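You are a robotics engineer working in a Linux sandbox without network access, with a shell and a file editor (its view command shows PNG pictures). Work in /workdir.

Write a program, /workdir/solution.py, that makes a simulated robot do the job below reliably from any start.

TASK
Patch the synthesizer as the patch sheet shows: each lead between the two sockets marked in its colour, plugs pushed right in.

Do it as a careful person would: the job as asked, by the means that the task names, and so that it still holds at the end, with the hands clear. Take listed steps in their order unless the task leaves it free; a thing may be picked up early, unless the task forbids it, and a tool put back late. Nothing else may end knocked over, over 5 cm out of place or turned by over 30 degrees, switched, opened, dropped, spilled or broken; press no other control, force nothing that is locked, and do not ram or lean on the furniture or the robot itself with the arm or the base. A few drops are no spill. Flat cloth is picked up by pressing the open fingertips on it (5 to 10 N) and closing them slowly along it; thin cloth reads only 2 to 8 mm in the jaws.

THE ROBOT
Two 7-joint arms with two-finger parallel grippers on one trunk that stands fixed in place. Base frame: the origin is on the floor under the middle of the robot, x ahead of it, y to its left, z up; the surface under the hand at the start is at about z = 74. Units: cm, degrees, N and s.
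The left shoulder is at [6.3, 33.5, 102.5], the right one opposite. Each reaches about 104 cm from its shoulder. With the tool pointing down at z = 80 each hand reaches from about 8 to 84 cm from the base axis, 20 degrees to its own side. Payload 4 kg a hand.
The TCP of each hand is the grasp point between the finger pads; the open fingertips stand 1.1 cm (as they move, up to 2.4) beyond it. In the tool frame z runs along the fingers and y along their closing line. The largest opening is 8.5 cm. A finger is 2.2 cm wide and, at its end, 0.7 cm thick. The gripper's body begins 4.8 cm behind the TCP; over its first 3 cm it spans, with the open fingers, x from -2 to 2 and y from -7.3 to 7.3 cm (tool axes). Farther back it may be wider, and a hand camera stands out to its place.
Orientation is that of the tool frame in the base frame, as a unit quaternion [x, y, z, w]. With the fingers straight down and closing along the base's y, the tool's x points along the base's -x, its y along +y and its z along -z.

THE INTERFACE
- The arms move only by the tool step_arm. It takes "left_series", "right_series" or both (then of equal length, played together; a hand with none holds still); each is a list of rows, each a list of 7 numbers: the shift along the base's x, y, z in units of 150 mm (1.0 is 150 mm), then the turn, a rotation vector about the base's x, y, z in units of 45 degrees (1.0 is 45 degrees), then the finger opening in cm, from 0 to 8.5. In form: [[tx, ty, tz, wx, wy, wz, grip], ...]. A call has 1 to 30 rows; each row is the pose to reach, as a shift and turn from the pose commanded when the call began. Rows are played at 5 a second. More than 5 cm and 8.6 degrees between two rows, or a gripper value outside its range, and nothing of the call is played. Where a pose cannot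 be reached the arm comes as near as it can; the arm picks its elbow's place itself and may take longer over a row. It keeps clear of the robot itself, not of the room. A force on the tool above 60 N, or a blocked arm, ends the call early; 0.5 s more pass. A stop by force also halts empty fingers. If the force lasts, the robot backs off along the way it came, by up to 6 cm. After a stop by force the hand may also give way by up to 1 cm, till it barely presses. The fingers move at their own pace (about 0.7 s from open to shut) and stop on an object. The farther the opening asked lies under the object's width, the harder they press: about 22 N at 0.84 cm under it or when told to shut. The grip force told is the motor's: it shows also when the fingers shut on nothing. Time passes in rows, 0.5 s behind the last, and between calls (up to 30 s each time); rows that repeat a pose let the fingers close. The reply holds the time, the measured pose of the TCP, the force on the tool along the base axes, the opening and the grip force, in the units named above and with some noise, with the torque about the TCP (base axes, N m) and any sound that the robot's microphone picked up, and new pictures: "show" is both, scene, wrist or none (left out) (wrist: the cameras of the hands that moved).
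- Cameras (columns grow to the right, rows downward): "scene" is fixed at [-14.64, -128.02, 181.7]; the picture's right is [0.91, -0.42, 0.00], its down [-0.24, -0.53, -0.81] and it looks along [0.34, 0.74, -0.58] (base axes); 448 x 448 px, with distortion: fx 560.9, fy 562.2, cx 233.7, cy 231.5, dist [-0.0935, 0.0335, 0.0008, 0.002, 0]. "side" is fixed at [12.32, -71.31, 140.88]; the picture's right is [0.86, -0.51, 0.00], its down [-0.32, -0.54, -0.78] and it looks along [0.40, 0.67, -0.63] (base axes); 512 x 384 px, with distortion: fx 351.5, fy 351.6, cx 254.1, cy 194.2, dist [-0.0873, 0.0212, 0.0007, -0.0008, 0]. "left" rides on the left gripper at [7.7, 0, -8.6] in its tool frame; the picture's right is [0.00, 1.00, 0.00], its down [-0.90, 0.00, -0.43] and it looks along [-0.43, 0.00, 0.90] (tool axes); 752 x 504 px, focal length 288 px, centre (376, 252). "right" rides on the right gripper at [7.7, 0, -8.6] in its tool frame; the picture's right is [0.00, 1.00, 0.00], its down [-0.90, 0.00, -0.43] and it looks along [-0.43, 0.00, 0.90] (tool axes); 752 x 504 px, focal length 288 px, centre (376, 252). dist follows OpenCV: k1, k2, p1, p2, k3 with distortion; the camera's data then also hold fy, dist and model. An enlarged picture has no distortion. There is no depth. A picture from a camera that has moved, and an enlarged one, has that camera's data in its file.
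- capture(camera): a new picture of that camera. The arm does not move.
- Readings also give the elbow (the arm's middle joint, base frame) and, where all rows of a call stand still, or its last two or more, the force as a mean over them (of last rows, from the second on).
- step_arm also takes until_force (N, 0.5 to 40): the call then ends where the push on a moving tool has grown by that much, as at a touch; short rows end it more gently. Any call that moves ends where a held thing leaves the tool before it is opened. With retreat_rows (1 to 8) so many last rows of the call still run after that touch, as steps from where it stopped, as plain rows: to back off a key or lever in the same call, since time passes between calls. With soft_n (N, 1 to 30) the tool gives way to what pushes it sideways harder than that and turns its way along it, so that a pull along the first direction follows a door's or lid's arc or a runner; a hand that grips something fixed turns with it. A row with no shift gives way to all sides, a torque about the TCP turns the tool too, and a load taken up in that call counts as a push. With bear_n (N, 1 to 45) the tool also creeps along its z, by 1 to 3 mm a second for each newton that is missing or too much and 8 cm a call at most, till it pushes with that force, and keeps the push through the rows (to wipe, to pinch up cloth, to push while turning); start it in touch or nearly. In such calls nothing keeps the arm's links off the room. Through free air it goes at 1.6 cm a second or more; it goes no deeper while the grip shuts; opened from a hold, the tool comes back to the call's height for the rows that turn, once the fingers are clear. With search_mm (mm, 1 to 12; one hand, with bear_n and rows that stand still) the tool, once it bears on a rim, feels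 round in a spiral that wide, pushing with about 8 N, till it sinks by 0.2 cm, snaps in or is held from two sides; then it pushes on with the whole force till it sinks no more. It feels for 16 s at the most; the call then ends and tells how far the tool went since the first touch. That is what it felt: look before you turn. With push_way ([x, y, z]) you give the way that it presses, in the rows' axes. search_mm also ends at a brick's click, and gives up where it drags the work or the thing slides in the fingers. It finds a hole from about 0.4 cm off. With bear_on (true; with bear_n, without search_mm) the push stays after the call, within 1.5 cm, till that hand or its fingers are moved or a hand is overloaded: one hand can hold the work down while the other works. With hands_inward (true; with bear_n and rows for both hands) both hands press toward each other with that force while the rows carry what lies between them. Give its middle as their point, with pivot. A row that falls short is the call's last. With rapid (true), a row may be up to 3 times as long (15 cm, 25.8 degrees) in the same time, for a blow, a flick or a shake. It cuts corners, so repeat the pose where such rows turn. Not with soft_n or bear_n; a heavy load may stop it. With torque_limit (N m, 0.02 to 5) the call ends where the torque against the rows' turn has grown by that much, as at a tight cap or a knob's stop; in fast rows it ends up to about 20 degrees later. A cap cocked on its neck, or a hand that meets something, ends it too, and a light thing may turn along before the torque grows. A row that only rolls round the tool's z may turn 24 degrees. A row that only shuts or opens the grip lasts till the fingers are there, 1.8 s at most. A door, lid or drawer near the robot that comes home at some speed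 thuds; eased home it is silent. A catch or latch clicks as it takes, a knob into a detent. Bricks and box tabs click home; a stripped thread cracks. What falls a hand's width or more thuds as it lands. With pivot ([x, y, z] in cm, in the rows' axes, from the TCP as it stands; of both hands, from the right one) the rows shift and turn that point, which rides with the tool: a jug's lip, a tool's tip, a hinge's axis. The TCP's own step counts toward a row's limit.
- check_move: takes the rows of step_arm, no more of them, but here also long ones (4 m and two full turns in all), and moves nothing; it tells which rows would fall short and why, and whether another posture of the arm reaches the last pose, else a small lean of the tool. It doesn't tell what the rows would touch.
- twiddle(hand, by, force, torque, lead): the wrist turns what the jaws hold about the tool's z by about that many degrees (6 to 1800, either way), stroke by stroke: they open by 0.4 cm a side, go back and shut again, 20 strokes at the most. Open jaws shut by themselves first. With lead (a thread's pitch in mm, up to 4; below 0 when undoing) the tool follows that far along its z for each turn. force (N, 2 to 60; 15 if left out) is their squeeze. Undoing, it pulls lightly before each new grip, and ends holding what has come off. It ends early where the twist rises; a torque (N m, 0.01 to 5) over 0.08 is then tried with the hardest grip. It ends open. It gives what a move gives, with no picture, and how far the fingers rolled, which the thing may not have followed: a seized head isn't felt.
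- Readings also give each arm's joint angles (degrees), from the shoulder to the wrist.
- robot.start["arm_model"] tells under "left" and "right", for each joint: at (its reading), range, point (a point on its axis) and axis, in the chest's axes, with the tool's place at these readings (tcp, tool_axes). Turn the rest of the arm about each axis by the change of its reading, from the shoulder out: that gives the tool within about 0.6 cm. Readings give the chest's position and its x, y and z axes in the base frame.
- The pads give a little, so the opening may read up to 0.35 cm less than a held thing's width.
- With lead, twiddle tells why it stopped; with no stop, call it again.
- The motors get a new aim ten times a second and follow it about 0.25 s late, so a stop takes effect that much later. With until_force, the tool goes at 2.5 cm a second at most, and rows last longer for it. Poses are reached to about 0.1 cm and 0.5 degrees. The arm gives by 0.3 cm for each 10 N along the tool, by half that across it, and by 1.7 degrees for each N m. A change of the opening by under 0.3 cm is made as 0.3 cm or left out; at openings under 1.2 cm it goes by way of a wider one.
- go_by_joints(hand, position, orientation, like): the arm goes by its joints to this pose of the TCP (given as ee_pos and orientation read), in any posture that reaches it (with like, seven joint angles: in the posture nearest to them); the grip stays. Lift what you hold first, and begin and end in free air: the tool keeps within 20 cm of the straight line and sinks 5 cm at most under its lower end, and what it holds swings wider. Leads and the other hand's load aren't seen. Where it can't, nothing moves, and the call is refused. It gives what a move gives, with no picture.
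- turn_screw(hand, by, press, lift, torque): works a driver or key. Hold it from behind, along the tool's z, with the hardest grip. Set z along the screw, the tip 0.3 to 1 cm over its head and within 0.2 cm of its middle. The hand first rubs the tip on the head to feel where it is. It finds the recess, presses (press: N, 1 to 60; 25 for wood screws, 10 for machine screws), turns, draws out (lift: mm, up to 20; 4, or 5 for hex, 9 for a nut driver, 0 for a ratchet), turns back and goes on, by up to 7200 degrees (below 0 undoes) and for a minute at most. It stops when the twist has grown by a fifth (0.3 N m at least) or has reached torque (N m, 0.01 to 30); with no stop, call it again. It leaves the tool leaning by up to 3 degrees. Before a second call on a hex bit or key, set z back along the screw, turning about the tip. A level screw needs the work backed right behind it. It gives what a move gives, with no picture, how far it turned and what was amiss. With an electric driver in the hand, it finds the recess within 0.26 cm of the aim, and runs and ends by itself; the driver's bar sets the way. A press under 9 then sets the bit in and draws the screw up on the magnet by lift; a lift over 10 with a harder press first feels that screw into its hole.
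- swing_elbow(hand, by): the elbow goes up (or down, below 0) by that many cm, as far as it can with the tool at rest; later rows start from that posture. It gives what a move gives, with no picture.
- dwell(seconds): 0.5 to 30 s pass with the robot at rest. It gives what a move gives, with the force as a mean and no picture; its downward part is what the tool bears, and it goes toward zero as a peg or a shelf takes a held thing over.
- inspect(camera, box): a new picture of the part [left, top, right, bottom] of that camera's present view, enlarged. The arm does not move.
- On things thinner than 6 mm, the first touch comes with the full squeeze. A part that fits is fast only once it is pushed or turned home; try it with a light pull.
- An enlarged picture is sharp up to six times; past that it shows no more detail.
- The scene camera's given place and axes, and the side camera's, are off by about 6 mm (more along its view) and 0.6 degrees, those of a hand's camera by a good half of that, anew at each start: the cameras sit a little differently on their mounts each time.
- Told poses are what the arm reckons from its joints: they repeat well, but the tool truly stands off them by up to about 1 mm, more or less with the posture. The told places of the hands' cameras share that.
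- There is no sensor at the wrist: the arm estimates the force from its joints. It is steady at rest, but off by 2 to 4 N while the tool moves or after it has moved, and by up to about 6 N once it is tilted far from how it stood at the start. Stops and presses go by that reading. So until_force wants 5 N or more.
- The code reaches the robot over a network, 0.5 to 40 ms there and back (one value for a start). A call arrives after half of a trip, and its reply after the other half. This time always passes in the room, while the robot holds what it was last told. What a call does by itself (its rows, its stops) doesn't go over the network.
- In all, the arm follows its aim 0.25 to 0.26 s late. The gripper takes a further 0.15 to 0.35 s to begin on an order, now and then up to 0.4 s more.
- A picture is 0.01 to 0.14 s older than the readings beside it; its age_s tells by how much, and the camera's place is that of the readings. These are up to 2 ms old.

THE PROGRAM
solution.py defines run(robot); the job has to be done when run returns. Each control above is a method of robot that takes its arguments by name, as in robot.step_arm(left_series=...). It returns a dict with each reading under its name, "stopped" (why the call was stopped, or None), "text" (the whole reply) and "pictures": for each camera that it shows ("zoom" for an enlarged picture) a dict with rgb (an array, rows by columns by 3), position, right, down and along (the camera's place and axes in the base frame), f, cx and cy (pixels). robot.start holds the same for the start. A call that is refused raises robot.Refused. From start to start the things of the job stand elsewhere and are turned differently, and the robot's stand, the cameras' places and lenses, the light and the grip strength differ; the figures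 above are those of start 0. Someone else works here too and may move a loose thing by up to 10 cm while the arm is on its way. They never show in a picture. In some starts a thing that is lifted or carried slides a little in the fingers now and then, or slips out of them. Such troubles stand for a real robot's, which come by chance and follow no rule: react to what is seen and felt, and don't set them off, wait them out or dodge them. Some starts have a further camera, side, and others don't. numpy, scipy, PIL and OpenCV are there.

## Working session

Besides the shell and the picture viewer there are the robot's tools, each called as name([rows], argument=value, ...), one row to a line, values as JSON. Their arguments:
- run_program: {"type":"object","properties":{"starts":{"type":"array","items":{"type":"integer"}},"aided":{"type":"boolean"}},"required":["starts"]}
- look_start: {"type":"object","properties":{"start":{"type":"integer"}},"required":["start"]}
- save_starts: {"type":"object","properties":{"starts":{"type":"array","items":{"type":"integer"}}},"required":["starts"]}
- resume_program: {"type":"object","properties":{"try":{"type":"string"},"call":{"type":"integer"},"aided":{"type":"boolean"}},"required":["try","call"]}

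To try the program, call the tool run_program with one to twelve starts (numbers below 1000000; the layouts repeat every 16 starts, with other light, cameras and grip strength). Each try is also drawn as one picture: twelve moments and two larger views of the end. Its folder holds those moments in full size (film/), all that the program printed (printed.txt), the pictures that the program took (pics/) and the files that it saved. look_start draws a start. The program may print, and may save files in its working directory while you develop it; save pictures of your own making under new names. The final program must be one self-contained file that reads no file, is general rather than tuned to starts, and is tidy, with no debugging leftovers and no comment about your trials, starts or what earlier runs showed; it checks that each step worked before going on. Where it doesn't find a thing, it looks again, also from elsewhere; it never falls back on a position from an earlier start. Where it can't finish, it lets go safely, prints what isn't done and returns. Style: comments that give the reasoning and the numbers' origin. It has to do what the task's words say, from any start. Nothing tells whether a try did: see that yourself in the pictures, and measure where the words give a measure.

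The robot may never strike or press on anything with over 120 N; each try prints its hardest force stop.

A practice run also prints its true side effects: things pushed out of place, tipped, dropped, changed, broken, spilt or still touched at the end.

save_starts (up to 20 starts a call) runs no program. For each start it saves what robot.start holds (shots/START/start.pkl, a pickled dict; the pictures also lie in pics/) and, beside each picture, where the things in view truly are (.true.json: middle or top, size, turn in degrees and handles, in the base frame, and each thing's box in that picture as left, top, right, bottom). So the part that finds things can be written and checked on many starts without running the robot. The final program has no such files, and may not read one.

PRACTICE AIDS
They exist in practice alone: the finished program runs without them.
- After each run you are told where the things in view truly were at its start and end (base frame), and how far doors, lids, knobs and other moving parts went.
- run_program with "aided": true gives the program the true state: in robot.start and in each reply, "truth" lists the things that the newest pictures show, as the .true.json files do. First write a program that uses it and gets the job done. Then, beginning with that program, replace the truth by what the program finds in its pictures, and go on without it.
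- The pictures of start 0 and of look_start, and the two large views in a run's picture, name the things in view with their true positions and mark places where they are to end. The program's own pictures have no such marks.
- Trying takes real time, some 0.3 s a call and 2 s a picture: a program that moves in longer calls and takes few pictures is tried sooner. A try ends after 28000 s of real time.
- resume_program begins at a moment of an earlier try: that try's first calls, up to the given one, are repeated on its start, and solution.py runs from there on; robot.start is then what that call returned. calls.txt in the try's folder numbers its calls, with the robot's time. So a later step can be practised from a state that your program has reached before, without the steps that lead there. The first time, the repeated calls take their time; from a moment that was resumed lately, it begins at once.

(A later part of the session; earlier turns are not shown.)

```bash
cd /workdir/dev; cat p2_panel.py p4_sheet.py; cat tl.py lq.py mk.py ta.py x6.py
```

```text
# ---------------------------------------------------------------------------
# The synthesizer's panel
# ---------------------------------------------------------------------------
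class Panel:
    """Where the panel lies: socket (0, 0), and the bearing from front to back."""

    def __init__(self, origin, yaw):
        self.origin = np.array(origin, float)
        self.yaw = float(yaw)
        self.back = heading(yaw)
        self.right = heading(yaw - 90)

    def point(self, right, back, up=0.0):
        return self.origin + right * self.right + back * self.back + up * UP

    def socket(self, socket):
        return self.point(socket[0] * COLUMN_PITCH, socket[1] * ROW_PITCH)

    def middle(self):
        return self.point((CASE[0] + CASE[1]) / 2, (CASE[2] + CASE[3]) / 2)

    def local(self, point):
        offset = np.asarray(point) - self.origin
        return np.stack([offset @ self.right, offset @ self.back, offset[..., 2]], -1)

    def outside(self, point):
        """Level distance from the case's outline, negative over the case."""
        local = self.local(point)
        dx = np.maximum(CASE[0] - local[..., 0], local[..., 0] - CASE[1])
        dy = np.maximum(CASE[2] - local[..., 1], local[..., 1] - CASE[3])
        return np.where((dx > 0) & (dy > 0), np.hypot(dx, dy), np.maximum(dx, dy))


def panel_pattern(scale):
    """The panel's dark print and knobs, drawn at `scale` pixels per cm."""
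    xs = np.arange(-2.45, 28.95, 1 / scale)
    ys = np.arange(-3.15, 15.1, 1 / scale)
    x, y = np.meshgrid(xs, ys)
    across = (x + COLUMN_PITCH / 2) % COLUMN_PITCH - COLUMN_PITCH / 2
    dark = np.zeros(x.shape, np.float32)
    for row in (0.0, ROW_PITCH):
        dark[(abs(y - row + 1.8) < 0.4) & (abs(across) < 1.7)] = 0.45    # label
        dark[np.hypot(across, y - row) < RING_RADIUS] = 1
    dark[np.hypot(across, y - KNOB_ROW) < 1.15] = 1
    dark[abs(across) > COLUMN_PITCH / 2 - 0.15] = 0.7                    # dividing line
    dark[y > 13.55] = 0.7                                                 # name strip
    return cv2.GaussianBlur(dark, (0, 0), 0.25 * scale), xs[0], ys[0]


def match_panel(view, z, near, reach, yaws):
    """The best placing of the whole pattern within `reach` of `near`. Matching
    the whole print, not single rings, keeps the columns apart even when most
    sockets are hidden by plugs."""
    scale = 3
    pattern, x0, y0 = panel_pattern(scale)
    steps = np.arange(-reach - 19, reach + 19, 1 / scale)
    centre = np.array([near[0], near[1], z])
    # Coloured plugs count as bright in their strongest channel, so they leave
    # little trace. Darkness is taken against the bright surround, so shadows
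    # and the light's level drop out.
    bright = view.rgb.max(2).astype(np.float32)
    distance = np.linalg.norm(centre - view.position)
    bright = cv2.GaussianBlur(bright, (0, 0), max(0.5, 0.4 * view.f / distance / scale))
    flat = view.sample(bright, lattice(centre, heading(0), heading(90), steps, steps))
    surround = cv2.morphologyEx(flat, cv2.MORPH_CLOSE, disc(1.8 * scale))
    darkness = cv2.GaussianBlur((surround - flat) / (surround + 15), (0, 0), 0.2 * scale)
    best = (-1.0, None)
    for yaw in yaws:
        axes = Panel(centre, yaw)
        grid = (lattice(0, axes.right, axes.back, steps, steps)[..., :2] - steps[0]) * scale
        grid = grid.astype(np.float32)
        turned = cv2.remap(darkness, grid[..., 0], grid[..., 1], cv2.INTER_LINEAR)
        # A faint chequer keeps the normalised score from blowing up on bare table.
        turned += 0.05 * (np.indices(turned.shape).sum(0) % 2).astype(np.float32)
        place, score = peak(cv2.matchTemplate(turned, pattern, cv2.TM_CCOEFF_NORMED))
        if score > best[0]:
            right, back = steps[0] + place / scale - (x0, y0)
            best = (score, Panel(axes.point(right, back), yaw))
    return best


def find_ring(view, guess, reach=0.6):
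    """The pixel of a socket's centre near the point `guess`, or None. Only the
    ring's outer edge is used, as the hole shines white from some angles."""
    if not view.shows(guess, 8):
        return None
    scale, outer = 25, RING_RADIUS + 0.35
    steps = np.arange(-round(outer * scale), round(outer * scale) + 1) / scale
    radius = np.hypot(*np.meshgrid(steps, steps)).astype(np.float32)
    pattern = np.tanh((radius - RING_RADIUS) / 0.1)
    mask = ((radius > 0.58) & (radius < outer)).astype(np.float32)
    margin = round(reach * scale)
    wide = np.arange(-margin - len(steps) // 2, margin + len(steps) // 2 + 1) / scale
    patch = view.sample(view.grey(), lattice(guess, heading(0), heading(90), wide, wide))
    # Dividing by the bright surround takes out the hand's shadow.
    surround = cv2.morphologyEx(patch, cv2.MORPH_CLOSE, np.ones((len(steps) - 12,) * 2))
    patch = patch / (cv2.blur(surround, (scale, scale)) + 1)
    score = np.nan_to_num(cv2.matchTemplate(patch, pattern, cv2.TM_CCOEFF_NORMED, mask=mask),
                          posinf=0, neginf=0)
    place, fit = peak(score)
    offset = (place - margin) / scale
    if fit < 0.85 or abs(offset).max() > reach - 1 / scale:
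        return None
    return view.project(guess + np.append(offset, 0))


def find_rings(view, panel, reach=0.6):
    rings = {socket: find_ring(view, panel.socket(socket), reach) for socket in SOCKETS}
    return {socket: pixel for socket, pixel in rings.items() if pixel is not None}


def fit_rings(view, panel, rings):
    """The panel shifted and turned onto the rings' pixels."""
    if not rings:
        return panel
    z = panel.origin[2]
    seen = view.on_level(np.array(list(rings.values())), z)

    def misfit(x):
        trial = Panel([x[0], x[1], z], x[2])
        gaps = np.array([trial.socket(socket) for socket in rings]) - seen
        # The given yaw (good to a degree) steadies a fit to one or two rings.
        return np.append(gaps[:, :2].ravel(), 0.05 * (x[2] - panel.yaw))

    x = least_squares(misfit, [*panel.origin[:2], panel.yaw], loss="soft_l1", f_scale=0.1).x
    return Panel([x[0], x[1], z], x[2])


def find_panel(view, z, near, reach, yaws, plugs):
    """The panel within `reach` of the Panel `near`, or None. `plugs` gives the
    colour in each filled socket. With one end hidden the print also matches a
    column off, so the placing that explains most sockets wins; in a tie, `near`."""
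    _, rough = match_panel(view, z, near.middle(), reach, near.yaw + yaws)
    _, rough = match_panel(view, z, rough.middle(), 1.5, rough.yaw + np.arange(-4, 4.1, 0.5))
    most, best = 2, None
    for panel in [near] + [Panel(rough.socket((k, 0)), rough.yaw) for k in (0, -1, 1, -2, 2)]:
        rings = {socket: pixel for socket, pixel in find_rings(view, panel).items()
                 if socket not in plugs}
        count = len(rings) + sum(stands_in(view, colour, panel.socket(socket))
                                 for socket, colour in plugs.items())
        if count > most:
            most, best = count, fit_rings(view, panel, rings)
    return best


def calibrate(sightings, panel, doubt):
    """One camera's seating error and the panel's true place, from pictures of
    the rings taken at different attitudes; also the misfit in pixels. `doubt`
    tells how far the given panel may be off (x, y, z, yaw)."""
    start = np.concatenate([np.zeros(6), panel.origin, [panel.yaw]])
    # The task gives the seating error as some 0.35 cm (more along the view) and 0.35 degrees.
    spread = np.concatenate([[0.35, 0.35, 0.6], np.radians([0.35] * 3), doubt])

    def misfit(x):
        trial = Panel(x[6:9], x[9])
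        gaps = [View(picture, x[:6]).project([trial.socket(s) for s in rings])
                - np.array(list(rings.values())) for picture, rings in sightings]
        # The arm's own error of 0.1 cm shifts all rings of a picture alike, so
        # each counts as good to 1.5 pixels only.
        return np.concatenate([np.concatenate(gaps).ravel() / 1.5, (x - start) / spread])

    fit = least_squares(misfit, start)
    pixels = 1.5 * np.sqrt(np.mean(fit.fun[:-10] ** 2))
    return fit.x[:6], Panel(fit.x[6:9], fit.x[9]), pixels


# ---------------------------------------------------------------------------
# The patch sheet
# ---------------------------------------------------------------------------
# The sheet draws the panel's sockets and knobs as dots, 1.21 times life size.
# It leans at 60 degrees with its lowest dots 7.5 cm above the table.
SHEET_SCALE, SHEET_SLOPE, SHEET_LOWEST_DOTS = 1.21, 60.0, 7.5
SHEET_EDGES = (-3.6, 30.4, -6.6, 18.3)      # left, right, bottom, top, in panel cm
SHEET_WIDTH, SHEET_FOOT = 41.0, 3.5         # its foot is this far in front of the lowest dots
DOTS = np.array([(c * COLUMN_PITCH, back) for back in (0, ROW_PITCH, KNOB_ROW)
                 for c in range(COLUMNS)])


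class Sheet:
    """Where the sheet stands: the dot of socket (0, 0), and the bearing it leans to."""

    def __init__(self, origin, yaw):
        self.origin = np.array(origin, float)
        self.back = heading(yaw)
        self.right = heading(yaw - 90)
        slope = np.radians(SHEET_SLOPE)
        self.uphill = np.cos(slope) * self.back + np.sin(slope) * UP
        self.corner = (self.origin + SHEET_SCALE * SHEET_EDGES[1] * self.right
                       - SHEET_FOOT * self.back - SHEET_LOWEST_DOTS * UP)

    def from_corner(self, right, back, up=0.0):
        """A point counted from the right end of the sheet's foot."""
        return self.corner + right * self.right + back * self.back + up * UP

    def distance(self, point):
        """From a point to the sheet's foot."""
        along = np.clip((point - self.corner) @ self.right, -SHEET_WIDTH, 0)
        return np.linalg.norm(point - self.from_corner(along, 0))

    def traps(self, view, colour):
        """Whether a cable runs in under the sheet. Its lower margin has no colour."""
        strip = lattice(self.from_corner(0, 0, 0.5), self.right, self.back,
                        np.arange(-SHEET_WIDTH, 0.5, 0.1), np.arange(-0.6, 0.3, 0.1))
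        return view.sample(colour_masks(view)[colour], strip).sum() > 3

    def points(self, places):
        return self.origin + SHEET_SCALE * np.asarray(places) @ np.array([self.right, self.uphill])

    def hides(self, view, point):
        """Whether the sheet covers the point's pixel, so that a blob there is print."""
        left, right, bottom, top = SHEET_EDGES
        corners = self.points([(left, bottom), (right, bottom), (right, top), (left, top)])
        normal = np.cross(self.right, self.uphill)
        ray = point - view.position
        along = (self.origin - view.position) @ normal / (ray @ normal)
        met = view.position + along * ray - corners[0]
        return bool(along > 0 and 0 < met @ self.right < SHEET_SCALE * (right - left)
                    and 0 < met @ self.uphill < SHEET_SCALE * (top - bottom))


def find_dots(view, radius):
    """Centres of round spots of ink; lines and letters are too thin to stay."""
    weakest = cv2.GaussianBlur(view.rgb.min(2).astype(np.float32), (0, 0), 0.7)
    paper = cv2.morphologyEx(weakest, cv2.MORPH_CLOSE, disc(2 * radius))
    ink = ((weakest < 0.6 * paper) & (paper > 50)).astype(np.uint8)
    ink = cv2.morphologyEx(ink, cv2.MORPH_OPEN, disc(0.5 * radius))
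    _, _, stats, centres = cv2.connectedComponentsWithStats(ink)
    area = stats[:, cv2.CC_STAT_AREA] / (np.pi * radius ** 2)
    return centres[(area > 0.3) & (area < 2.5)]


def read_sheet(view, table_z, distance):
    """The sheet and {colour: its two sockets}, or None if it is not read whole."""
    radius = 1.1 * view.f / distance
    dots = find_dots(view, radius)
    if len(dots) < len(SOCKETS):
        return None
    pitch = SHEET_SCALE * COLUMN_PITCH
    low = view.on_level(dots, table_z + SHEET_LOWEST_DOTS)

    def nearest(pixels):
        gaps = np.linalg.norm(pixels[:, None] - dots[None], axis=2)
        return gaps.argmin(1), gaps.min(1)

    # Try each pair of dots as neighbours in the lowest row.
    best = (0, None)
    for i, j in itertools.permutations(range(len(dots)), 2):
        step = low[j] - low[i]
        if abs(np.linalg.norm(step) - pitch) < 0.7:
            for column in range(COLUMNS - 1):
                sheet = Sheet(low[i] - column * step, bearing(step) + 90)
                gaps = nearest(view.project(sheet.points(DOTS)))[1]
                score = np.clip(1 - gaps / (2 * radius), 0, 1).sum()
                best = max(best, (score, sheet), key=lambda pair: pair[0])
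    if best[0] < 8:
        return None
    sheet = best[1]
    which, gaps = nearest(view.project(sheet.points(DOTS)))
    seen = gaps < 2 * radius
    mapping = cv2.findHomography(DOTS[seen], dots[which[seen]], cv2.RANSAC, 0.4 * radius)[0]
    if mapping is None:
        return None
    which, gaps = nearest(cv2.perspectiveTransform(DOTS[None], mapping)[0])
    seen = gaps < 0.5 * radius
    if not seen[:len(SOCKETS)].all() or seen[len(SOCKETS):].sum() < 4:
        return None
    patch = {}
    for socket, (u, v) in zip(SOCKETS, np.round(dots[which]).astype(int)):
        half = max(1, int(radius / 3))
        for colour, mask in colour_masks(view).items():
            if mask[v - half:v + half + 1, u - half:u + half + 1].mean() > 0.6:
                patch.setdefault(colour, []).append(socket)
    if not patch or any(len(pair) != 2 for pair in patch.values()):
        return None
    ends = low[which[[0, COLUMNS - 1]]]
    return Sheet(ends[0], bearing(ends[1] - ends[0]) + 90), patch

import re,sys,glob
for pre in sys.argv[1:]:
  for run in sorted(glob.glob('/workdir/runs/%s*'%pre)):
    out=[];last='';n=0;col=''
    for l in open(run+'/log.txt'):
        l=l.rstrip()
        if l.startswith('#'): n=l.split()[0]
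        if l.startswith('STEP'):
            w=l.split()
            if len(w)==3 and w[1]!=col: col=w[1]; out.append('\n  '+col.upper()+':')
            if w[-1]!='back_off': out.append({'hand_over_first':'ho1','hand_over_second':'ho2','plug_first':'P1','plug_second':'P2'}.get(w[-1],w[-1]))
        elif l.startswith('TROUBLE'): out.append('[%s %s]'%(n,l[8:].replace(col+' ','',1).replace('the ','')[:44]))
        elif l.startswith('  test SLIDE'): out.append('~%s%s/%s'%(l.split()[2][0],l.split()[3],l.split()[4]))
        elif l.startswith('  searched'): out.append('s')
        elif l.startswith('  pushed'): out.append('p')
        elif l.startswith('  panel') and float(l.split()[1])>.25: out.append('moved%.1f'%float(l.split()[1]))
        elif l.startswith('  front') and (l.split()[1]=='None' or abs(float(l.split()[1])-3)>.25): out.append('front'+l.split()[1][:4])
        elif l.startswith('  handing') and float(l.split()[-2])>8: out.append('turned%.0f'%float(l.split()[-2]))
        elif l.startswith('  gaps'): out.append('g%d'%l.split('}')[0].count('(') if 'set() set()' not in l else 'ok')
        elif l.startswith('  unhook'): out.append('UNHOOK'+l.split()[2])
        elif l.startswith('  hanging') and int(l.split()[-3])>20: out.append('askew%s@%s'%tuple(l.split()[-3:-1]))
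        elif 'heard:' in l and 'heard: snap' not in l: out.append('{%s %s}'%(n,l.split('heard: ')[1][:20]))
    print(run[-12:],' '.join(out)); 
    if last: print('  ',re.sub(r'[(),: ]+',' ',last))
import re,sys,glob
run=sorted(glob.glob('/workdir/runs/%s*'%sys.argv[1]))[-1]; a,b=int(sys.argv[2]),int(sys.argv[3]); h=sys.argv[4] if len(sys.argv)>4 else 'lr'; w=int(sys.argv[5]) if len(sys.argv)>5 else 90
for l in open(run+'/log.txt'):
    m=re.match(r'#(\d+) t=\d+ \w+ ([lr]) (\S+) p=\[(.*?)\] y=(\S+) l=(\S+) F=\[(.*?)\] w=(\S+) g=(\S+) q=([-0-9 ]*)(.*)',l)
    if m and a<=int(m[1])<=b and m[2] in h:
        print(m[1],m[2],m[3].split('>',1)[-1][:22],'(%s)'%' '.join('%.0f'%float(x) for x in m[4].split()),m[5],m[6],'F%.0f'%sum(float(x)**2 for x in m[7].split(','))**.5,'w'+m[8][:3],'q',m[10].strip(),re.sub(r'\| hardest press.*','',m[11])[:w])
import sys,re
from ut import *
m=mounts(sys.argv[1]); run=sorted(glob.glob('/workdir/runs/%s*'%sys.argv[1]))[-1]
l=[x for x in open(run+'/log.txt') if x.startswith('  sheet')][0]
m['corner']=[float(x) for x in l.split('[')[1].split(']')[0].split()]; m['back']=float(l.split(']')[1].split()[0])
print('MOUNTS=',{k:(v.tolist() if hasattr(v,'tolist') else v) for k,v in m.items()})
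def TEST(job):
    for s in job.patch['yellow']: job.plugs[s]='yellow'
    r=job.right; r.grip=0; r.held=Plug(np.array([1.35,0,1.85]),[1,0,0]); job.left_at['green']=np.array([35,-1.])
    if not job.attempt(job.hand_over_first,'green'):
        job.back_off(); job.hand_over_first('green')
    job.start_afresh('green'); SNAP(None)
    job.pick('green'); job.start_afresh('green'); SNAP(None)
    job.pick('green'); job.hand_over_first('green'); job.start_afresh('green'); SNAP(None)
    job.pick('green'); job.start_afresh('green'); SNAP(None)
    job.patch_lead('green')

def run(robot):
    job=Job(robot); _rig[0]=job.rig
    m=MOUNTS
    job.left.mount=np.array(m['left']); job.right.mount=np.array(m['right']); job.panel=Panel(m['origin'],m['yaw']); job.table=m['origin'][2]-PANEL_HEIGHT
    for h in (job.left,job.right): h.last_yaw=h.wound(h.yaw,h.position)
    job.patch={'yellow':[(1,0),(2,1)],'green':[(2,0),(3,1)],'red':[(0,0),(4,1)],'blue':[(3,0),(5,1)],'purple':[(4,0),(5,0)]}
    job.sheet=Sheet(np.array(m['corner'])-Sheet([0,0,0],m['back']).corner,m['back'])
    TEST(job)
```

```bash
cd /workdir/dev; python3 tl.py 049 | sed 's/pick ho1 catch P1 /= /' | cut -c1-1300
```

```text
/049_start17 survey 
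  YELLOW: = ~l0.23/-2 s p ho2 P2 p 
  GREEN: = s p ho2 P2 s p 
  RED: pick ho1 [#233 test DROP right hand_over_first>travel>glide] {#235 thud} [#236 a move was stopped: held thing left tool] = [#278 test DROP left plug_first>carry>glide] {#280 thud} [#281 a move was stopped: held thing left tool] ho1 [#286 a hand fell short of its pose] ho1 [#290 a hand fell short of its pose] start_afresh [#295 a hand fell short of its pose] ho1 [#299 a hand fell short of its pose] ho1 [#303 a hand fell short of its pose] ho1 [#307 a hand fell short of its pose] start_afresh [#311 a hand fell short of its pose] ho1 [#315 a hand fell short of its pose] ho1 [#319 a hand fell short of its pose] ho1 [#323 a hand fell short of its pose] start_afresh [#327 a hand fell short of its pose] ho1 [#331 a hand fell short of its pose] ho1 [#335 a hand fell short of its pose] start_afresh [#339 a hand fell short of its pose] start_afresh [#341 a hand fell short of its pose] start_afresh [#343 a hand fell short of its pose] start_afresh [#345 a hand fell short of its pose] let_go {#346 thud} 
  BLUE: = s p ho2 P2 [#415 test DROP left plug_second>glide] {#417 thud} [#418 a move was stopped: held thing left tool] unplug {#430 pop} catch askew26@94 askew26@-26 ~l0.66/-4 ~r0.22/4 P1 s [#465 pin did not find socket] P1 front2.74 s [#482 pin did not find socket] P1 s [#499 pin did not find socket] start_afresh ho1 catch askew32@79 ~l0.58/0 askew34@-33 P1 front2.54 ~r0.51/6 s p ho2 P2 ~l0.3/-2 s p 
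  PURPLE: = s p ho2 P2 p inspect g1 ok 
  RED: pick [#688 a hand fell short of its pose] pick [#701 a hand fell short of its pose] pick [#712 a hand fell short of its pose] start_afresh [#728 lead is caught on something] pick [#737 a hand fell short of its pose] pick [#746 plug was not seen again from close by] pick [#755 a hand fell short of its pose] start_afresh [#765 fingers missed cable] pick [#772 step_arm was refused: row 1 steps farther th] pick [#778 step_arm was refused: row 1 steps farther th] pick [#785 step_arm was refused: row 1 steps farther th] start_afresh pick [#814 plug was not seen again from close by] pick [#825 plug was not seen again from close by] pick [#836 plug was not seen again from close by] start_afresh inspect g3 g1 ok pick ho1 ~r0.62/4 catch askew24@14 P1 s p ho2 P2 ~l0.21/1 p inspect g4 g2 ok
/049_start18 survey 
  YELLOW: pick ho1 catch [#65 test DROP left sight_hanging>travel>glide] {#67 thud} [#68 a move was stopped: held thing left tool] pick ho1 ~r0.4/5 catch [#108 fingers missed hanging pin] catch [#121 test DROP left catch>carry>glide] [#124 plug has slipped out of fingers] ho1 [#135 plug was not seen in right hand] ho1 [#139 a hand fell short of its pose] ho1 [#146 plug was not seen in right hand] start_afresh pick ho1 catch askew29@148 askew27@-161 P1 [#195 test DROP left plug_first>carry>glide] {#197 thud} [#198 a move was stopped: held thing left tool] ho1 turned21 catch askew48@-138 [#226 free plug was not seen hanging] catch [#237 free plug was not seen hanging] catch askew47@-138 askew48@-136 ~l0.56/1 P1 p ho2 turned13 P2 front2.60 s p 
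  GREEN: pick ho1 ~r0.41/-2 catch P1 s p ho2 P2 p 
  RED: = s p ho2 P2 p 
  BLUE: pick ho1 ~r0.37/1 catch P1 p ho2 P2 ~l0.61/-4 p 
  PURPLE: pick ho1 catch ~l0.66/-5 P1 s p ho2 P2 p inspect g3 g2 g1 ok
/049_start19 survey 
  YELLOW: = ~r0.27/0 s p ho2 P2 ~l0.68/-1 p 
  GREEN: = p ho2 P2 ~l0.36/3 p 
  RED: = s p ho2 P2 ~l0.21/-2 s p 
  BLUE: = p ho2 P2 p 
  PURPLE: pick ho1 catch ~l0.64/5 P1 s [#432 pin did not find socket] P1 front4.34 s p p [#459 plug did not snap in] [#462 plug has slipped out of fingers] P1 [#463 plug has slipped out of fingers] ho1 catch askew35@56 askew30@-56 P1 p ho2 P2 [#529 test DROP left plug_second>glide] {#531 thud} [#532 a move was stopped: held thing left tool] unplug {#543 pop} catch [#546 lead is caught on something] catch [#551 lead is caught on something] catch [#554 lead is caught on something] start_afresh [#558 lead is caught on something] catch [#562 lead is caught on something] catch ~l0.23/-5 [#565 lead is caught on something] catch ~l0.43/-4 [#568 lead is caught on something] start_afresh ~l0.64/3 pick ho1 catch askew32@-169 askew32@-121 ~l0.61/1 P1 ~l0.49/-4 moved1.4 front2.54 s p ho2 P2 p inspect g1 ok
/049_start20 survey 
  YELLOW: pick ho1 ~r0.42/6 catch P1 ~r0.59/-5 p ho2 P2 p 
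  GREEN: = s p ho2 P2 s p 
  RED: = [#245 test DROP right plug_first>glide] {#247 thud} [#248 a move was stopped: held thing left tool] catch [#268 fingers missed hanging pin] catch P1 p ho2 P2 ~l0.42/2 p 
  BLUE: pick ho1 catch [#361 test DROP right catch>carry>glide] [#364 plug has slipped out of fingers] catch P1 [#381 test DROP left plug_first>carry>glide] [#384 plug has slipped out of fingers] ho1 catch askew33@83 askew34@-27 P1 p ho2 turned8 P2 front2.18 s [#458 pin did not find socket] P2 front2.50 [#473 pin did not touch panel where it should] P2 [#486 pin did not touch panel where it should] start_afresh unplug {#503 pop} [#504 a move was stopped: stopped in row 1 (left h] catch [#511 lead is caught on something] catch [#514 lead is caught on something] start_afresh [#518 lead is caught on something] catch [#522 lead is caught on something] catch [#525 lead is caught on something] catch {#528 pop | stopped in row} [#528 lead is caught on something] start_afresh [#532 lead is caught on something] catch [#536 lead is caught on something] start_afresh [#540 lead is caught on something] start_afresh {#541 pop} {#546 thud, thud} [#548 a hand fell short of its pose] 
  PURPLE: = p ho2 P2 ~l0.67/1 front2.74 p inspect g3 g3 g2 g2 g2 g2 
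  GREEN: pick ho1 catch ~r0.24/-5 P1 ~r0.65/2 p ho2 P2 ~l0.31/-5 front2.58 s p 
  BLUE: pick ho1 catch [#777 free plug was not seen hanging] catch askew41@-34 askew43@-77 P1 front2.06 s [#810 pin did not find socket] P1 ~l0.39/-2 frontNone s [#828 pin did not find socket] P1 frontNone s [#845 pin did not find socket] start_afresh ho1 turned21 catch [#873 free plug was not seen hanging] catch [#883 free plug was not seen hanging] start_afresh pick [#908 no loose plug was found] pick [#922 no loose plug was found] pick [#936 no loose plug was found] start_afresh [#950 no loose cable was found] pick [#964 no loose plug was found] pick [#978 no loose plug was found] pick [#992 no loose plug was found] start_afresh [#1006 no loose cable was found] inspect g3 g1 ok pick [#1039 no loose plug was found] pick [#1053 no loose plug was found] pick [#1067 no loose plug was found] start_afresh [#1081 no loose cable was found] pick [#1095 no loose plug was found] pick [#1109 no loose plug was found] pick [#1123 no loose plug was found] start_afresh [#1137 no loose cable was found] inspect g1 ok
/049_start21 survey 
  YELLOW: = p ho2 P2 ~l0.29/-2 p 
  GREEN: = p ho2 P2 p 
  RED: = [#250 test DROP left plug_first>glide] [#253 a move was stopped: held thing left tool] ho1 [#258 a hand fell short of its pose] ho1 [#262 a hand fell short of its pose] ho1 ~r0.31/1 [#266 a hand fell short of its pose] start_afresh ~r0.32/-6 [#271 a hand fell short of its pose] ho1 [#275 a hand fell short of its pose] ho1 [#279 a hand fell short of its pose] ho1 [#283 a hand fell short of its pose] start_afresh [#287 a hand fell short of its pose] ho1 [#291 a hand fell short of its pose] ho1 [#295 a hand fell short of its pose] ho1 [#299 a hand fell short of its pose] start_afresh [#303 a hand fell short of its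 pose] ho1 [#307 a hand fell short of its pose] ho1 ~r0.7/1 [#311 a hand fell short of its pose] start_afresh [#315 a hand fell short of its pose] start_afresh ~r0.35/-4 [#317 a hand fell short of its pose] start_afresh [#319 a hand fell short of its pose] start_afresh ~r0.21/6 [#321 a hand fell short of its pose] let_go {#322 thud} 
  BLUE: pick ho1 ~r0.76/4 catch ~r0.51/3 P1 ~r0.61/4 p ho2 P2 p 
  PURPLE: = p ho2 P2 ~l0.74/-3 front2.72 p inspect g1 ok 
  RED: pick [#509 a hand fell short of its pose] pick [#522 a hand fell short of its pose] pick [#532 a hand fell short of its pose] start_afresh [#548 a hand fell short of its pose] pick [#556 a hand fell short of its pose] pick [#562 a hand fell short of its pose] pick [#568 a hand fell short of its pose] start_afresh [#579 a hand fell short of its pose] [#583 a hand fell short of its pose] pick ho1 ~r0.44/1 [#600 a hand fell short of its pose] ho1 [#604 a hand fell short of its pose] ho1 [#608 a hand fell short of its pose] start_afresh ~r0.24/-5 [#612 a hand fell short of its pose] ho1 [#614 test DROP right hand_over_first>lift>glide] {#616 thud} [#617 a move was stopped: held thing left tool] pick [#628 a hand fell short of its pose] pick [#634 a hand fell short of its pose] inspect g1 ok pick [#661 a hand fell short of its pose] pick [#667 a hand fell short of its pose] pick [#673 a hand fell short of its pose] start_afresh {#684 thud} [#684 a hand fell short of its pose] pick [#698 fingers came down on something] inspect g1 ok
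/049_start22 survey 
  YELLOW: = [#79 test DROP right plug_first>glide] [#82 a move was stopped: held thing left tool] catch ~r0.64/2 P1 [#102 test DROP left plug_first>glide] [#105 a move was stopped: held thing left tool] ho1 [#112 a hand fell short of its pose] ho1 [#116 a hand fell short of its pose] ho1 [#120 a hand fell short of its pose] start_afresh [#125 a hand fell short of its pose] ho1 [#129 a hand fell short of its pose] ho1 [#133 a hand fell short of its pose] ho1 [#137 a hand fell short of its pose] start_afresh [#141 a hand fell short of its pose] ho1 [#145 a hand fell short of its pose] ho1 [#149 a hand fell short of its pose] ho1 [#153 a hand fell short of its pose] start_afresh [#157 a hand fell short of its pose] ho1 [#161 a hand fell short of its pose] start_afresh [#165 a hand fell short of its pose] start_afresh [#167 a hand fell short of its pose] start_afresh [#169 a hand fell short of its pose] start_afresh [#171 a hand fell short of its pose] let_go {#172 thud} 
  GREEN: = ~r0.38/6 p p ho2 P2 p 
  RED: pick ho1 catch ~l0.66/6 P1 ~r0.54/1 s [#315 pin did not find socket] P1 front3.74 s p p [#340 plug did not snap in] ho1 [#345 test DROP right hand_over_first>lift>glide] {#347 thud} [#348 a move was stopped: held thing left tool] pick ho1 [#381 a hand fell short of its pose] ho1 [#385 a hand fell short of its pose] start_afresh [#389 a hand fell short of its pose] ho1 [#393 a hand fell short of its pose] ho1 [#397 a hand fell short of its pose] ho1 [#401 a hand fell short of its pose] start_afresh ~r0.61/1 [#405 a hand fell short of its pose] ho1 [#409 a hand fell short of its pose] ho1 [#413 a hand fell short of its pose] ho1 [#417 a hand fell short of its pose] start_afresh [#421 a hand fell short of its pose] ho1 [#425 a hand fell short of its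 pose] start_afresh [#429 a hand fell short of its pose] start_afresh [#431 a hand fell short of its pose] start_afresh [#433 a hand fell short of its pose] start_afresh ~r0.68/0 [#435 a hand fell short of its pose] let_go 
  BLUE: pick ho1 catch ~l0.65/5 P1 s [#490 pin did not find socket] P1 front4.26 [#504 pin did not touch panel where it should] start_afresh start_afresh inspect ok inspect g1 ok inspect ok
/049_start26 survey 
  YELLOW: pick ho1 [#62 plug was not seen in right hand] ho1 [#70 plug was not seen in right hand] ho1 [#78 plug was not seen in right hand] start_afresh pick ho1 [#107 plug was not seen in right hand] ho1 [#115 plug was not seen in right hand] ho1 [#123 plug was not seen in right hand] start_afresh [#129 test DROP right start_afresh>lay_down>glide] [#132 a move was stopped: held thing left tool] pick [#148 fingers came down on something] = [#193 test DROP right plug_first>carry>glide] {#195 thud} [#196 plug has slipped out of fingers] catch P1 [#215 test DROP left plug_first>glide] [#218 a move was stopped: held thing left tool] ho1 [#223 a hand fell short of its pose] ho1 [#227 a hand fell short of its pose] ho1 [#231 a hand fell short of its pose] start_afresh [#236 a hand fell short of its pose] start_afresh [#240 a hand fell short of its pose] start_afresh [#242 a hand fell short of its pose] start_afresh [#244 a hand fell short of its pose] start_afresh [#246 a hand fell short of its pose] let_go {#247 thud} 
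  GREEN: = p ho2 P2 p 
  RED: = ~r0.33/2 p ho2 P2 p 
  BLUE: pick ho1 catch ~l0.67/3 P1 [#465 pin did not touch panel where it should] P1 ~l0.68/0 p p ho2 P2 p 
  PURPLE: = ~r0.45/-2 s p ho2 P2 ~l0.67/-1 p inspect g2 g2 ok 
  YELLOW: pick [#629 a hand fell short of its pose] pick [#642 a hand fell short of its pose] pick [#652 a hand fell short of its pose] start_afresh [#672 a hand fell short of its pose] [#676 a hand fell short of its pose] pick [#680 a hand fell short of its pose] pick [#694 plug was not seen again from close by] pick [#709 plug was not seen again from close by] start_afresh {#717 thud} [#720 fingers missed cable] pick [#737 no loose plug was found] pick [#752 no loose plug was found] pick [#766 no loose plug was found] start_afresh {#778 thud} [#778 a hand fell short of its pose] [#782 a hand fell short of its pose] pick [#794 no loose plug was found] pick [#810 no loose plug was found] pick [#825 no loose plug was found] start_afresh [#831 a hand fell short of its pose] [#835 a hand fell short of its pose] inspect g2 ok pick [#865 no loose plug was found] pick [#881 no loose plug was found] inspect g2 g1 ok
s/049_start8 survey 
  YELLOW: pick ho1 ~r0.6/-3 catch P1 ~l0.4/2 p ho2 P2 ~l0.63/0 s p 
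  GREEN: pick ho1 [#139 lead is caught on something] ho1 turned36 catch ~l0.34/1 P1 p ho2 P2 s p 
  RED: = s p ho2 P2 ~l0.47/-5 s [#299 pin did not find socket] P2 front2.46 s [#317 pin did not find socket] P2 s [#336 pin did not find socket] start_afresh {#342 thud} unplug {#352 pop} catch [#361 free plug was not seen hanging] catch [#371 free plug was not seen hanging] catch P1 moved0.3 p ho2 P2 moved0.3 p 
  BLUE: pick ho1 ~r0.54/5 catch P1 p ho2 P2 s p 
  PURPLE: pick ho1 catch [#546 test DROP right catch>carry>glide] [#549 a move was stopped: held thing left tool] catch [#562 free plug was not seen hanging] catch P1 ~l0.32/4 p ho2 P2 s p inspect g1 ok
```

```bash
cd /workdir/runs; cat 045*/log.txt 046*/log.txt | grep '^TROUBLE' | sed 's/^TROUBLE [a-z]* //' | sort | uniq -c | sort -rn; cd ../dev; python3 tl.py 046 | sed 's/pick ho1 catch P1 /= /' | tr -d '\n' | sed 's/046_/\n046_/g' | cut -c1-520; echo; grep -h "searched" ../runs/046*/log.txt | head -50 | awk '{print $2,$3,$4,$5,$6}' | tr '\n' ';' | cut -c1-2500
```

```text
     33 no loose plug was found
     15 hand fell short of its pose
      2 the plug has turned too far in the fingers
      2 the lead is caught on something
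      1 the plug did not snap in
      1 the pin did not touch the panel where it should
/
046_start54 survey   YELLOW: = p ho2 P2 p   GREEN: = p ho2 P2 p   RED: = s p ho2 P2 p   BLUE: = p ho2 P2 p   PURPLE: = front3.42 s p ho2 P2 p inspect g2 ok/
046_start56 survey   YELLOW: = p ho2 P2 p   GREEN: pick ho1 [#138 lead is caught on something] ho1 turned38 catch P1 p ho2 P2 p   RED: = p ho2 P2 p   BLUE: = p ho2 P2 p   PURPLE: = p ho2 P2 p inspect moved0.3 g7 g2 g2 ok/
046_start61 survey   YELLOW: = front4.70 [#92 pin did not touch panel where it should] P1 front1.46 p ho2 P2 p   GREEN: = p ho2 P2 p   RED: = s p ho2 P2 p   BLUE: = s p ho2 P2 p   PURPLE: = p ho2 P2 p inspect g2 g1 ok/
046_start64 survey   YELLOW: = p ho2 P2 p   GREEN: = p ho2 P2 p   RED: = p ho2 P2 p   BLUE: = s p ho2 P2 p   PURPLE: = p ho2 P2 p inspect g3 g2 ok/
046_start66 survey   YELLOW: = p ho2 P2 p   GREEN: = p ho2 P2 p   RED: = p ho2 P2 p   BLUE: = p ho2 P2 p   PURPLE: = front3.26 s p ho2 P2 p inspect g2 ok/
046_start69 survey   YELLOW: = p ho2 P2 s p   GREEN: = s p ho2 P2 p   RED: = s p ho2 P2 s p   BLUE: = p ho2 P2 p   PURPLE: = p ho2 P2 p inspect g1 ok/
046_start70 survey   YELLOW: = p ho2 P2 p   GREEN: = p ho2 P2 p   RED: = s p ho2 P2 s p [#292 plug did not snap in] unplug {#307 pop} catch P1 p ho2 P2 p   BLUE: = p ho2 P2 p   PURPLE: = p ho2 P2 p inspect g1 g1 ok/
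046_start72 survey   YELLOW: = s p ho2 P2 p   GREEN: pick ho1 [#138 lead is caught on something] ho1 turned66 [#149 plug has turned too far in fingers] ho1 [#157 plug has turned too far in fingers] start_afresh pick [#179 no loose plug was found] pick [#193 no loose plug was found] pick [#207 no loose plug was found] start_afresh pick [#221 no loose plug was found] pick [#235 no loose plug was found] pick [#249 no loose plug was found] start_afresh pick [#263 no loose plug was found] pick [#277 no loose plug was fo
046_start74 survey   YELLOW: = s p ho2 P2 p   GREEN: = s p ho2 P2 p   RED: = p ho2 P2 p   BLUE: = p ho2 P2 s p   PURPLE: = frontNone p ho2 P2 p inspect g1 g1 g1 ok/
046_start77 survey   YELLOW: = p ho2 P2 p   GREEN: = p ho2 P2 p   RED: = p ho2 P2 p   BLUE: = p ho2 P2 p   PURPLE: = p ho2 P2 p inspect g1 ok/
046_start79 survey   YELLOW: = p ho2 P2 p   GREEN: = p ho2 P2 s p   RED: = p ho2 P2 p   BLUE: = p ho2 P2 p   PURPLE: = p ho2 P2 p inspect g1 ok/
046_start80 survey   YELLOW: = p ho2 P2 p   GREEN: = p ho2 P2 p   RED: = p ho2 P2 p   BLUE: = p ho2 P2 p   PURPLE: = p ho2 P2 p inspect g3 ok

1.8210271751504052 [ 0.05 0.1 -1.82];1.1377410187321573 [-0.32 0.02 -1.14] ;1.7784453386113483 [ 0.03 0.05 -1.78];1.7591930894483738 [ 0.03 0.02 -1.76];1.814735739890736 [-0.06 0. -1.81] ;1.7549178181256195 [-0.18 -0. -1.75] ;1.8453290804746132 [ 0.05 0.06 -1.85];1.721455931890361 [-0.15 -0.03 -1.72] ;1.825747362400321 [-0.11 0. -1.83] ;1.8150605539315876 [ 0.08 0.07 -1.82];1.7099494226273322 [-0.02 0.08 -1.71] ;0.6080821745365199 [-0.58 0.03 -0.61] ;1.715206737502669 [-0.08 0.17 -1.72] ;1.861920044127615 [ 0.03 0.14 -1.86];1.7164885908091634 [-0.11 0.15 -1.72] ;1.796832191670859 [-0.03 0.13 -1.8 ];1.8409312562680924 [-0.02 0.07 -1.84] ;1.8044506903457602 [-0.12 0.04 -1.8 ];1.8069388870215306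 [ 0.05 0.03 -1.81];1.757529101155555 [ 0.07 0.12 -1.76];
```

```bash
cd /workdir/dev; python3 lq.py 049_start8 275 345 l 60 | cut -c1-150; grep -n -A3 "^  front\|^  touch\|^  searched\|^  depth" ../runs/049_start8/log.txt | grep -v "#" | sed -n '/front/,$p' | awk -F'[-:]' '$1>470 && $1<640' | cut -c1-170 | head -50
```

```text
275 l _faulty (34 28 106) 91 -23 F2 w4.0 q 16 -3 30 110 -22 78 108 
277 l _faulty (24 28 106) 90 -23 F2 w4.0 q 18 -19 27 121 -15 80 102 
278 l glide>mind_elbow (24 28 106) 90 -23 F1 w4.0 q -2 -16 15 121 -18 82 110 left hand out of reach, approached as far as the arm can: ro
280 l _faulty (29 28 106) 90 -25 F3 w4.0 q -1 -8 16 118 -22 79 113 
281 l _faulty (29 26 101) 90 -24 F3 w4.0 q 1 -6 14 124 -24 69 113 
282 l _faulty (29 25 98) 90 -24 F2 w4.0 q 2 -3 13 129 -26 62 115 
283 l set_grip>rest>_faulty (29 25 98) 90 -24 F2 w1.4 q 2 -4 13 129 -26 62 114 
287 l _faulty (42 16 94) 79 -0 F2 w1.4 q 25 18 1 106 -0 56 76 
290 l _faulty (41 16 89) 79 20 F1 w1.4 q 44 29 6 105 18 57 51 
292 l _faulty (41 15 86) 79 15 F1 w1.4 q 40 30 4 106 15 52 54 
293 l _faulty (41 15 86) 79 15 F2 w1.4 q 40 31 4 107 15 50 54 stopped in row 10 (left hand): force
294 l _faulty (41 15 86) 79 15 F1 w1.4 q 40 30 4 107 15 51 54 
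295 l _faulty (41 15 86) 79 15 F2 w1.4 q 40 31 4 107 15 50 54 stopped in row 9 (left hand): force
296 l _faulty (41 15 86) 79 15 F1 w1.4 q 40 30 3 106 15 52 54 
297 l _faulty (41 16 86) 79 15 F1 w1.4 q 39 29 4 108 16 50 54 
298 l _faulty (41 16 86) 79 16 F1 w1.4 q 39 30 4 108 16 50 54 stopped in row 10 (left hand): force
299 l insert>rest>_faulty (41 15 85) 79 15 F8 w1.4 q 39 30 3 108 17 49 52 the left tool went since the first touch: [-0.23, -0.59, -0.
300 l back_off>rest>_faulty (41 15 85) 79 15 F8 w1.4 q 39 30 3 108 17 49 52 
302 l _faulty (41 16 86) 79 16 F0 w1.4 q 39 30 2 108 16 51 53 
303 l _faulty (41 14 91) 79 16 F2 w1.4 q 40 26 1 103 15 60 54 
304 l _faulty (41 14 92) 79 15 F2 w1.4 q 40 24 1 102 15 61 54 
305 l _faulty (42 16 94) 109 0 F1 w1.4 q 28 18 4 105 -1 57 47 
308 l _faulty (42 16 89) 109 15 F1 w1.4 q 37 30 6 99 7 63 36 
310 l _faulty (43 17 87) 109 16 F1 w1.4 q 35 32 6 99 8 61 38 
311 l _faulty (43 17 85) 109 15 F1 w1.4 q 36 34 8 101 7 57 37 stopped in row 18 (left hand): force
312 l _faulty (43 17 86) 109 15 F0 w1.4 q 36 33 8 100 7 58 37 
313 l _faulty (43 17 85) 109 16 F2 w1.4 q 36 34 8 100 7 57 38 stopped in row 9 (left hand): force
314 l _faulty (43 17 86) 109 15 F1 w1.4 q 36 34 8 100 7 58 38 
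315 l _faulty (41 17 86) 109 15 F2 w1.4 q 38 32 8 102 7 57 36 
316 l _faulty (42 17 85) 109 16 F2 w1.4 q 37 33 7 102 7 57 36 stopped in row 10 (left hand): force
317 l insert>rest>_faulty (41 16 85) 109 15 F6 w1.4 q 37 33 6 103 7 55 35 the left tool went since the first touch: [-0.12, -0.61, -0.
318 l back_off>rest>_faulty (41 16 85) 109 15 F6 w1.4 q 37 33 6 103 7 55 35 
320 l _faulty (41 16 86) 109 15 F2 w1.4 q 37 33 6 102 7 58 35 
321 l _faulty (42 15 91) 109 15 F1 w1.4 q 38 29 6 97 8 66 35 
322 l _faulty (42 15 92) 109 15 F1 w1.4 q 38 28 5 96 8 69 35 
323 l _faulty (42 16 94) 59 -0 F2 w1.4 q 18 18 -9 105 3 56 93 
326 l _faulty (42 17 88) 59 15 F2 w1.4 q 35 24 -3 111 22 48 68 
329 l _faulty (41 18 87) 59 15 F2 w1.4 q 35 25 -1 116 23 43 68 
330 l _faulty (41 18 85) 59 15 F3 w1.4 q 35 27 -0 117 24 40 66 stopped in row 15 (left hand): force
331 l _faulty (41 18 86) 59 15 F2 w1.4 q 35 26 -1 116 24 42 67 
332 l _faulty (41 18 85) 59 15 F2 w1.4 q 35 27 -0 117 24 40 66 stopped in row 10 (left hand): force
333 l _faulty (41 18 86) 59 15 F1 w1.4 q 35 26 -1 116 24 42 67 
334 l _faulty (42 17 86) 59 15 F1 w1.4 q 35 27 -1 114 24 43 67 
335 l _faulty (42 17 85) 59 15 F2 w1.4 q 35 28 -1 114 24 42 66 stopped in row 9 (left hand): force
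336 l insert>rest>_faulty (42 16 84) 61 15 F10 w1.3 q 35 30 -1 113 24 42 64 the left tool went since the first touch: [0.28, -0.52, -0.5
337 l back_off>rest>_faulty (42 16 84) 61 15 F10 w1.3 q 35 30 -1 113 24 42 64 
339 l _faulty (42 16 86) 61 15 F1 w1.3 q 35 28 -2 112 23 45 65 
340 l _faulty (41 15 90) 61 15 F2 w1.3 q 35 23 -4 108 21 53 66 
341 l _faulty (41 15 92) 61 15 F1 w1.3 q 35 22 -4 106 20 56 68 
342 l set_grip>rest>_faulty (41 15 92) 61 15 F1 w2.4 q 35 22 -4 106 20 56 68 heard: thud
343 l back_off>rest>_faulty (41 15 92) 61 15 F1 w2.4 q 35 22 -4 106 20 56 68 
345 l _faulty (41 15 92) 61 0 F2 w3.0 q 20 20 -9 107 4 53 88 
471:  depth -0.021350486114528167
473:  searched 0.5982134852328187 [ 0.35 -0.58 -0.6 ]
474-TROUBLE red the pin did not find the socket
475-STEP back_off
542:  front 3.1600000000000024
543-   true [31.6, 35.6, 103.5] -179.0 25 err [ 0.01 -0.05 -0.  ] est tilt 25.0 bearing 1
550:  touch [-0.16 -0.03 -0.17] [1.68 0.   6.09]
554:  depth 1.1234807160656999
556-  pushed 3.0237393194405087
583:  front 2.980000000000002
584-   true [41.1, 15.8, 91.4] 34.0 21 err [ 0.07  0.07 -0.01] est tilt 20.4 bearing -101
591:  touch [ 0.    0.01 -0.01] [1.86 0.   6.23]
595:  depth 1.0827828696925934
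597-  pushed 2.9912932319840593
```

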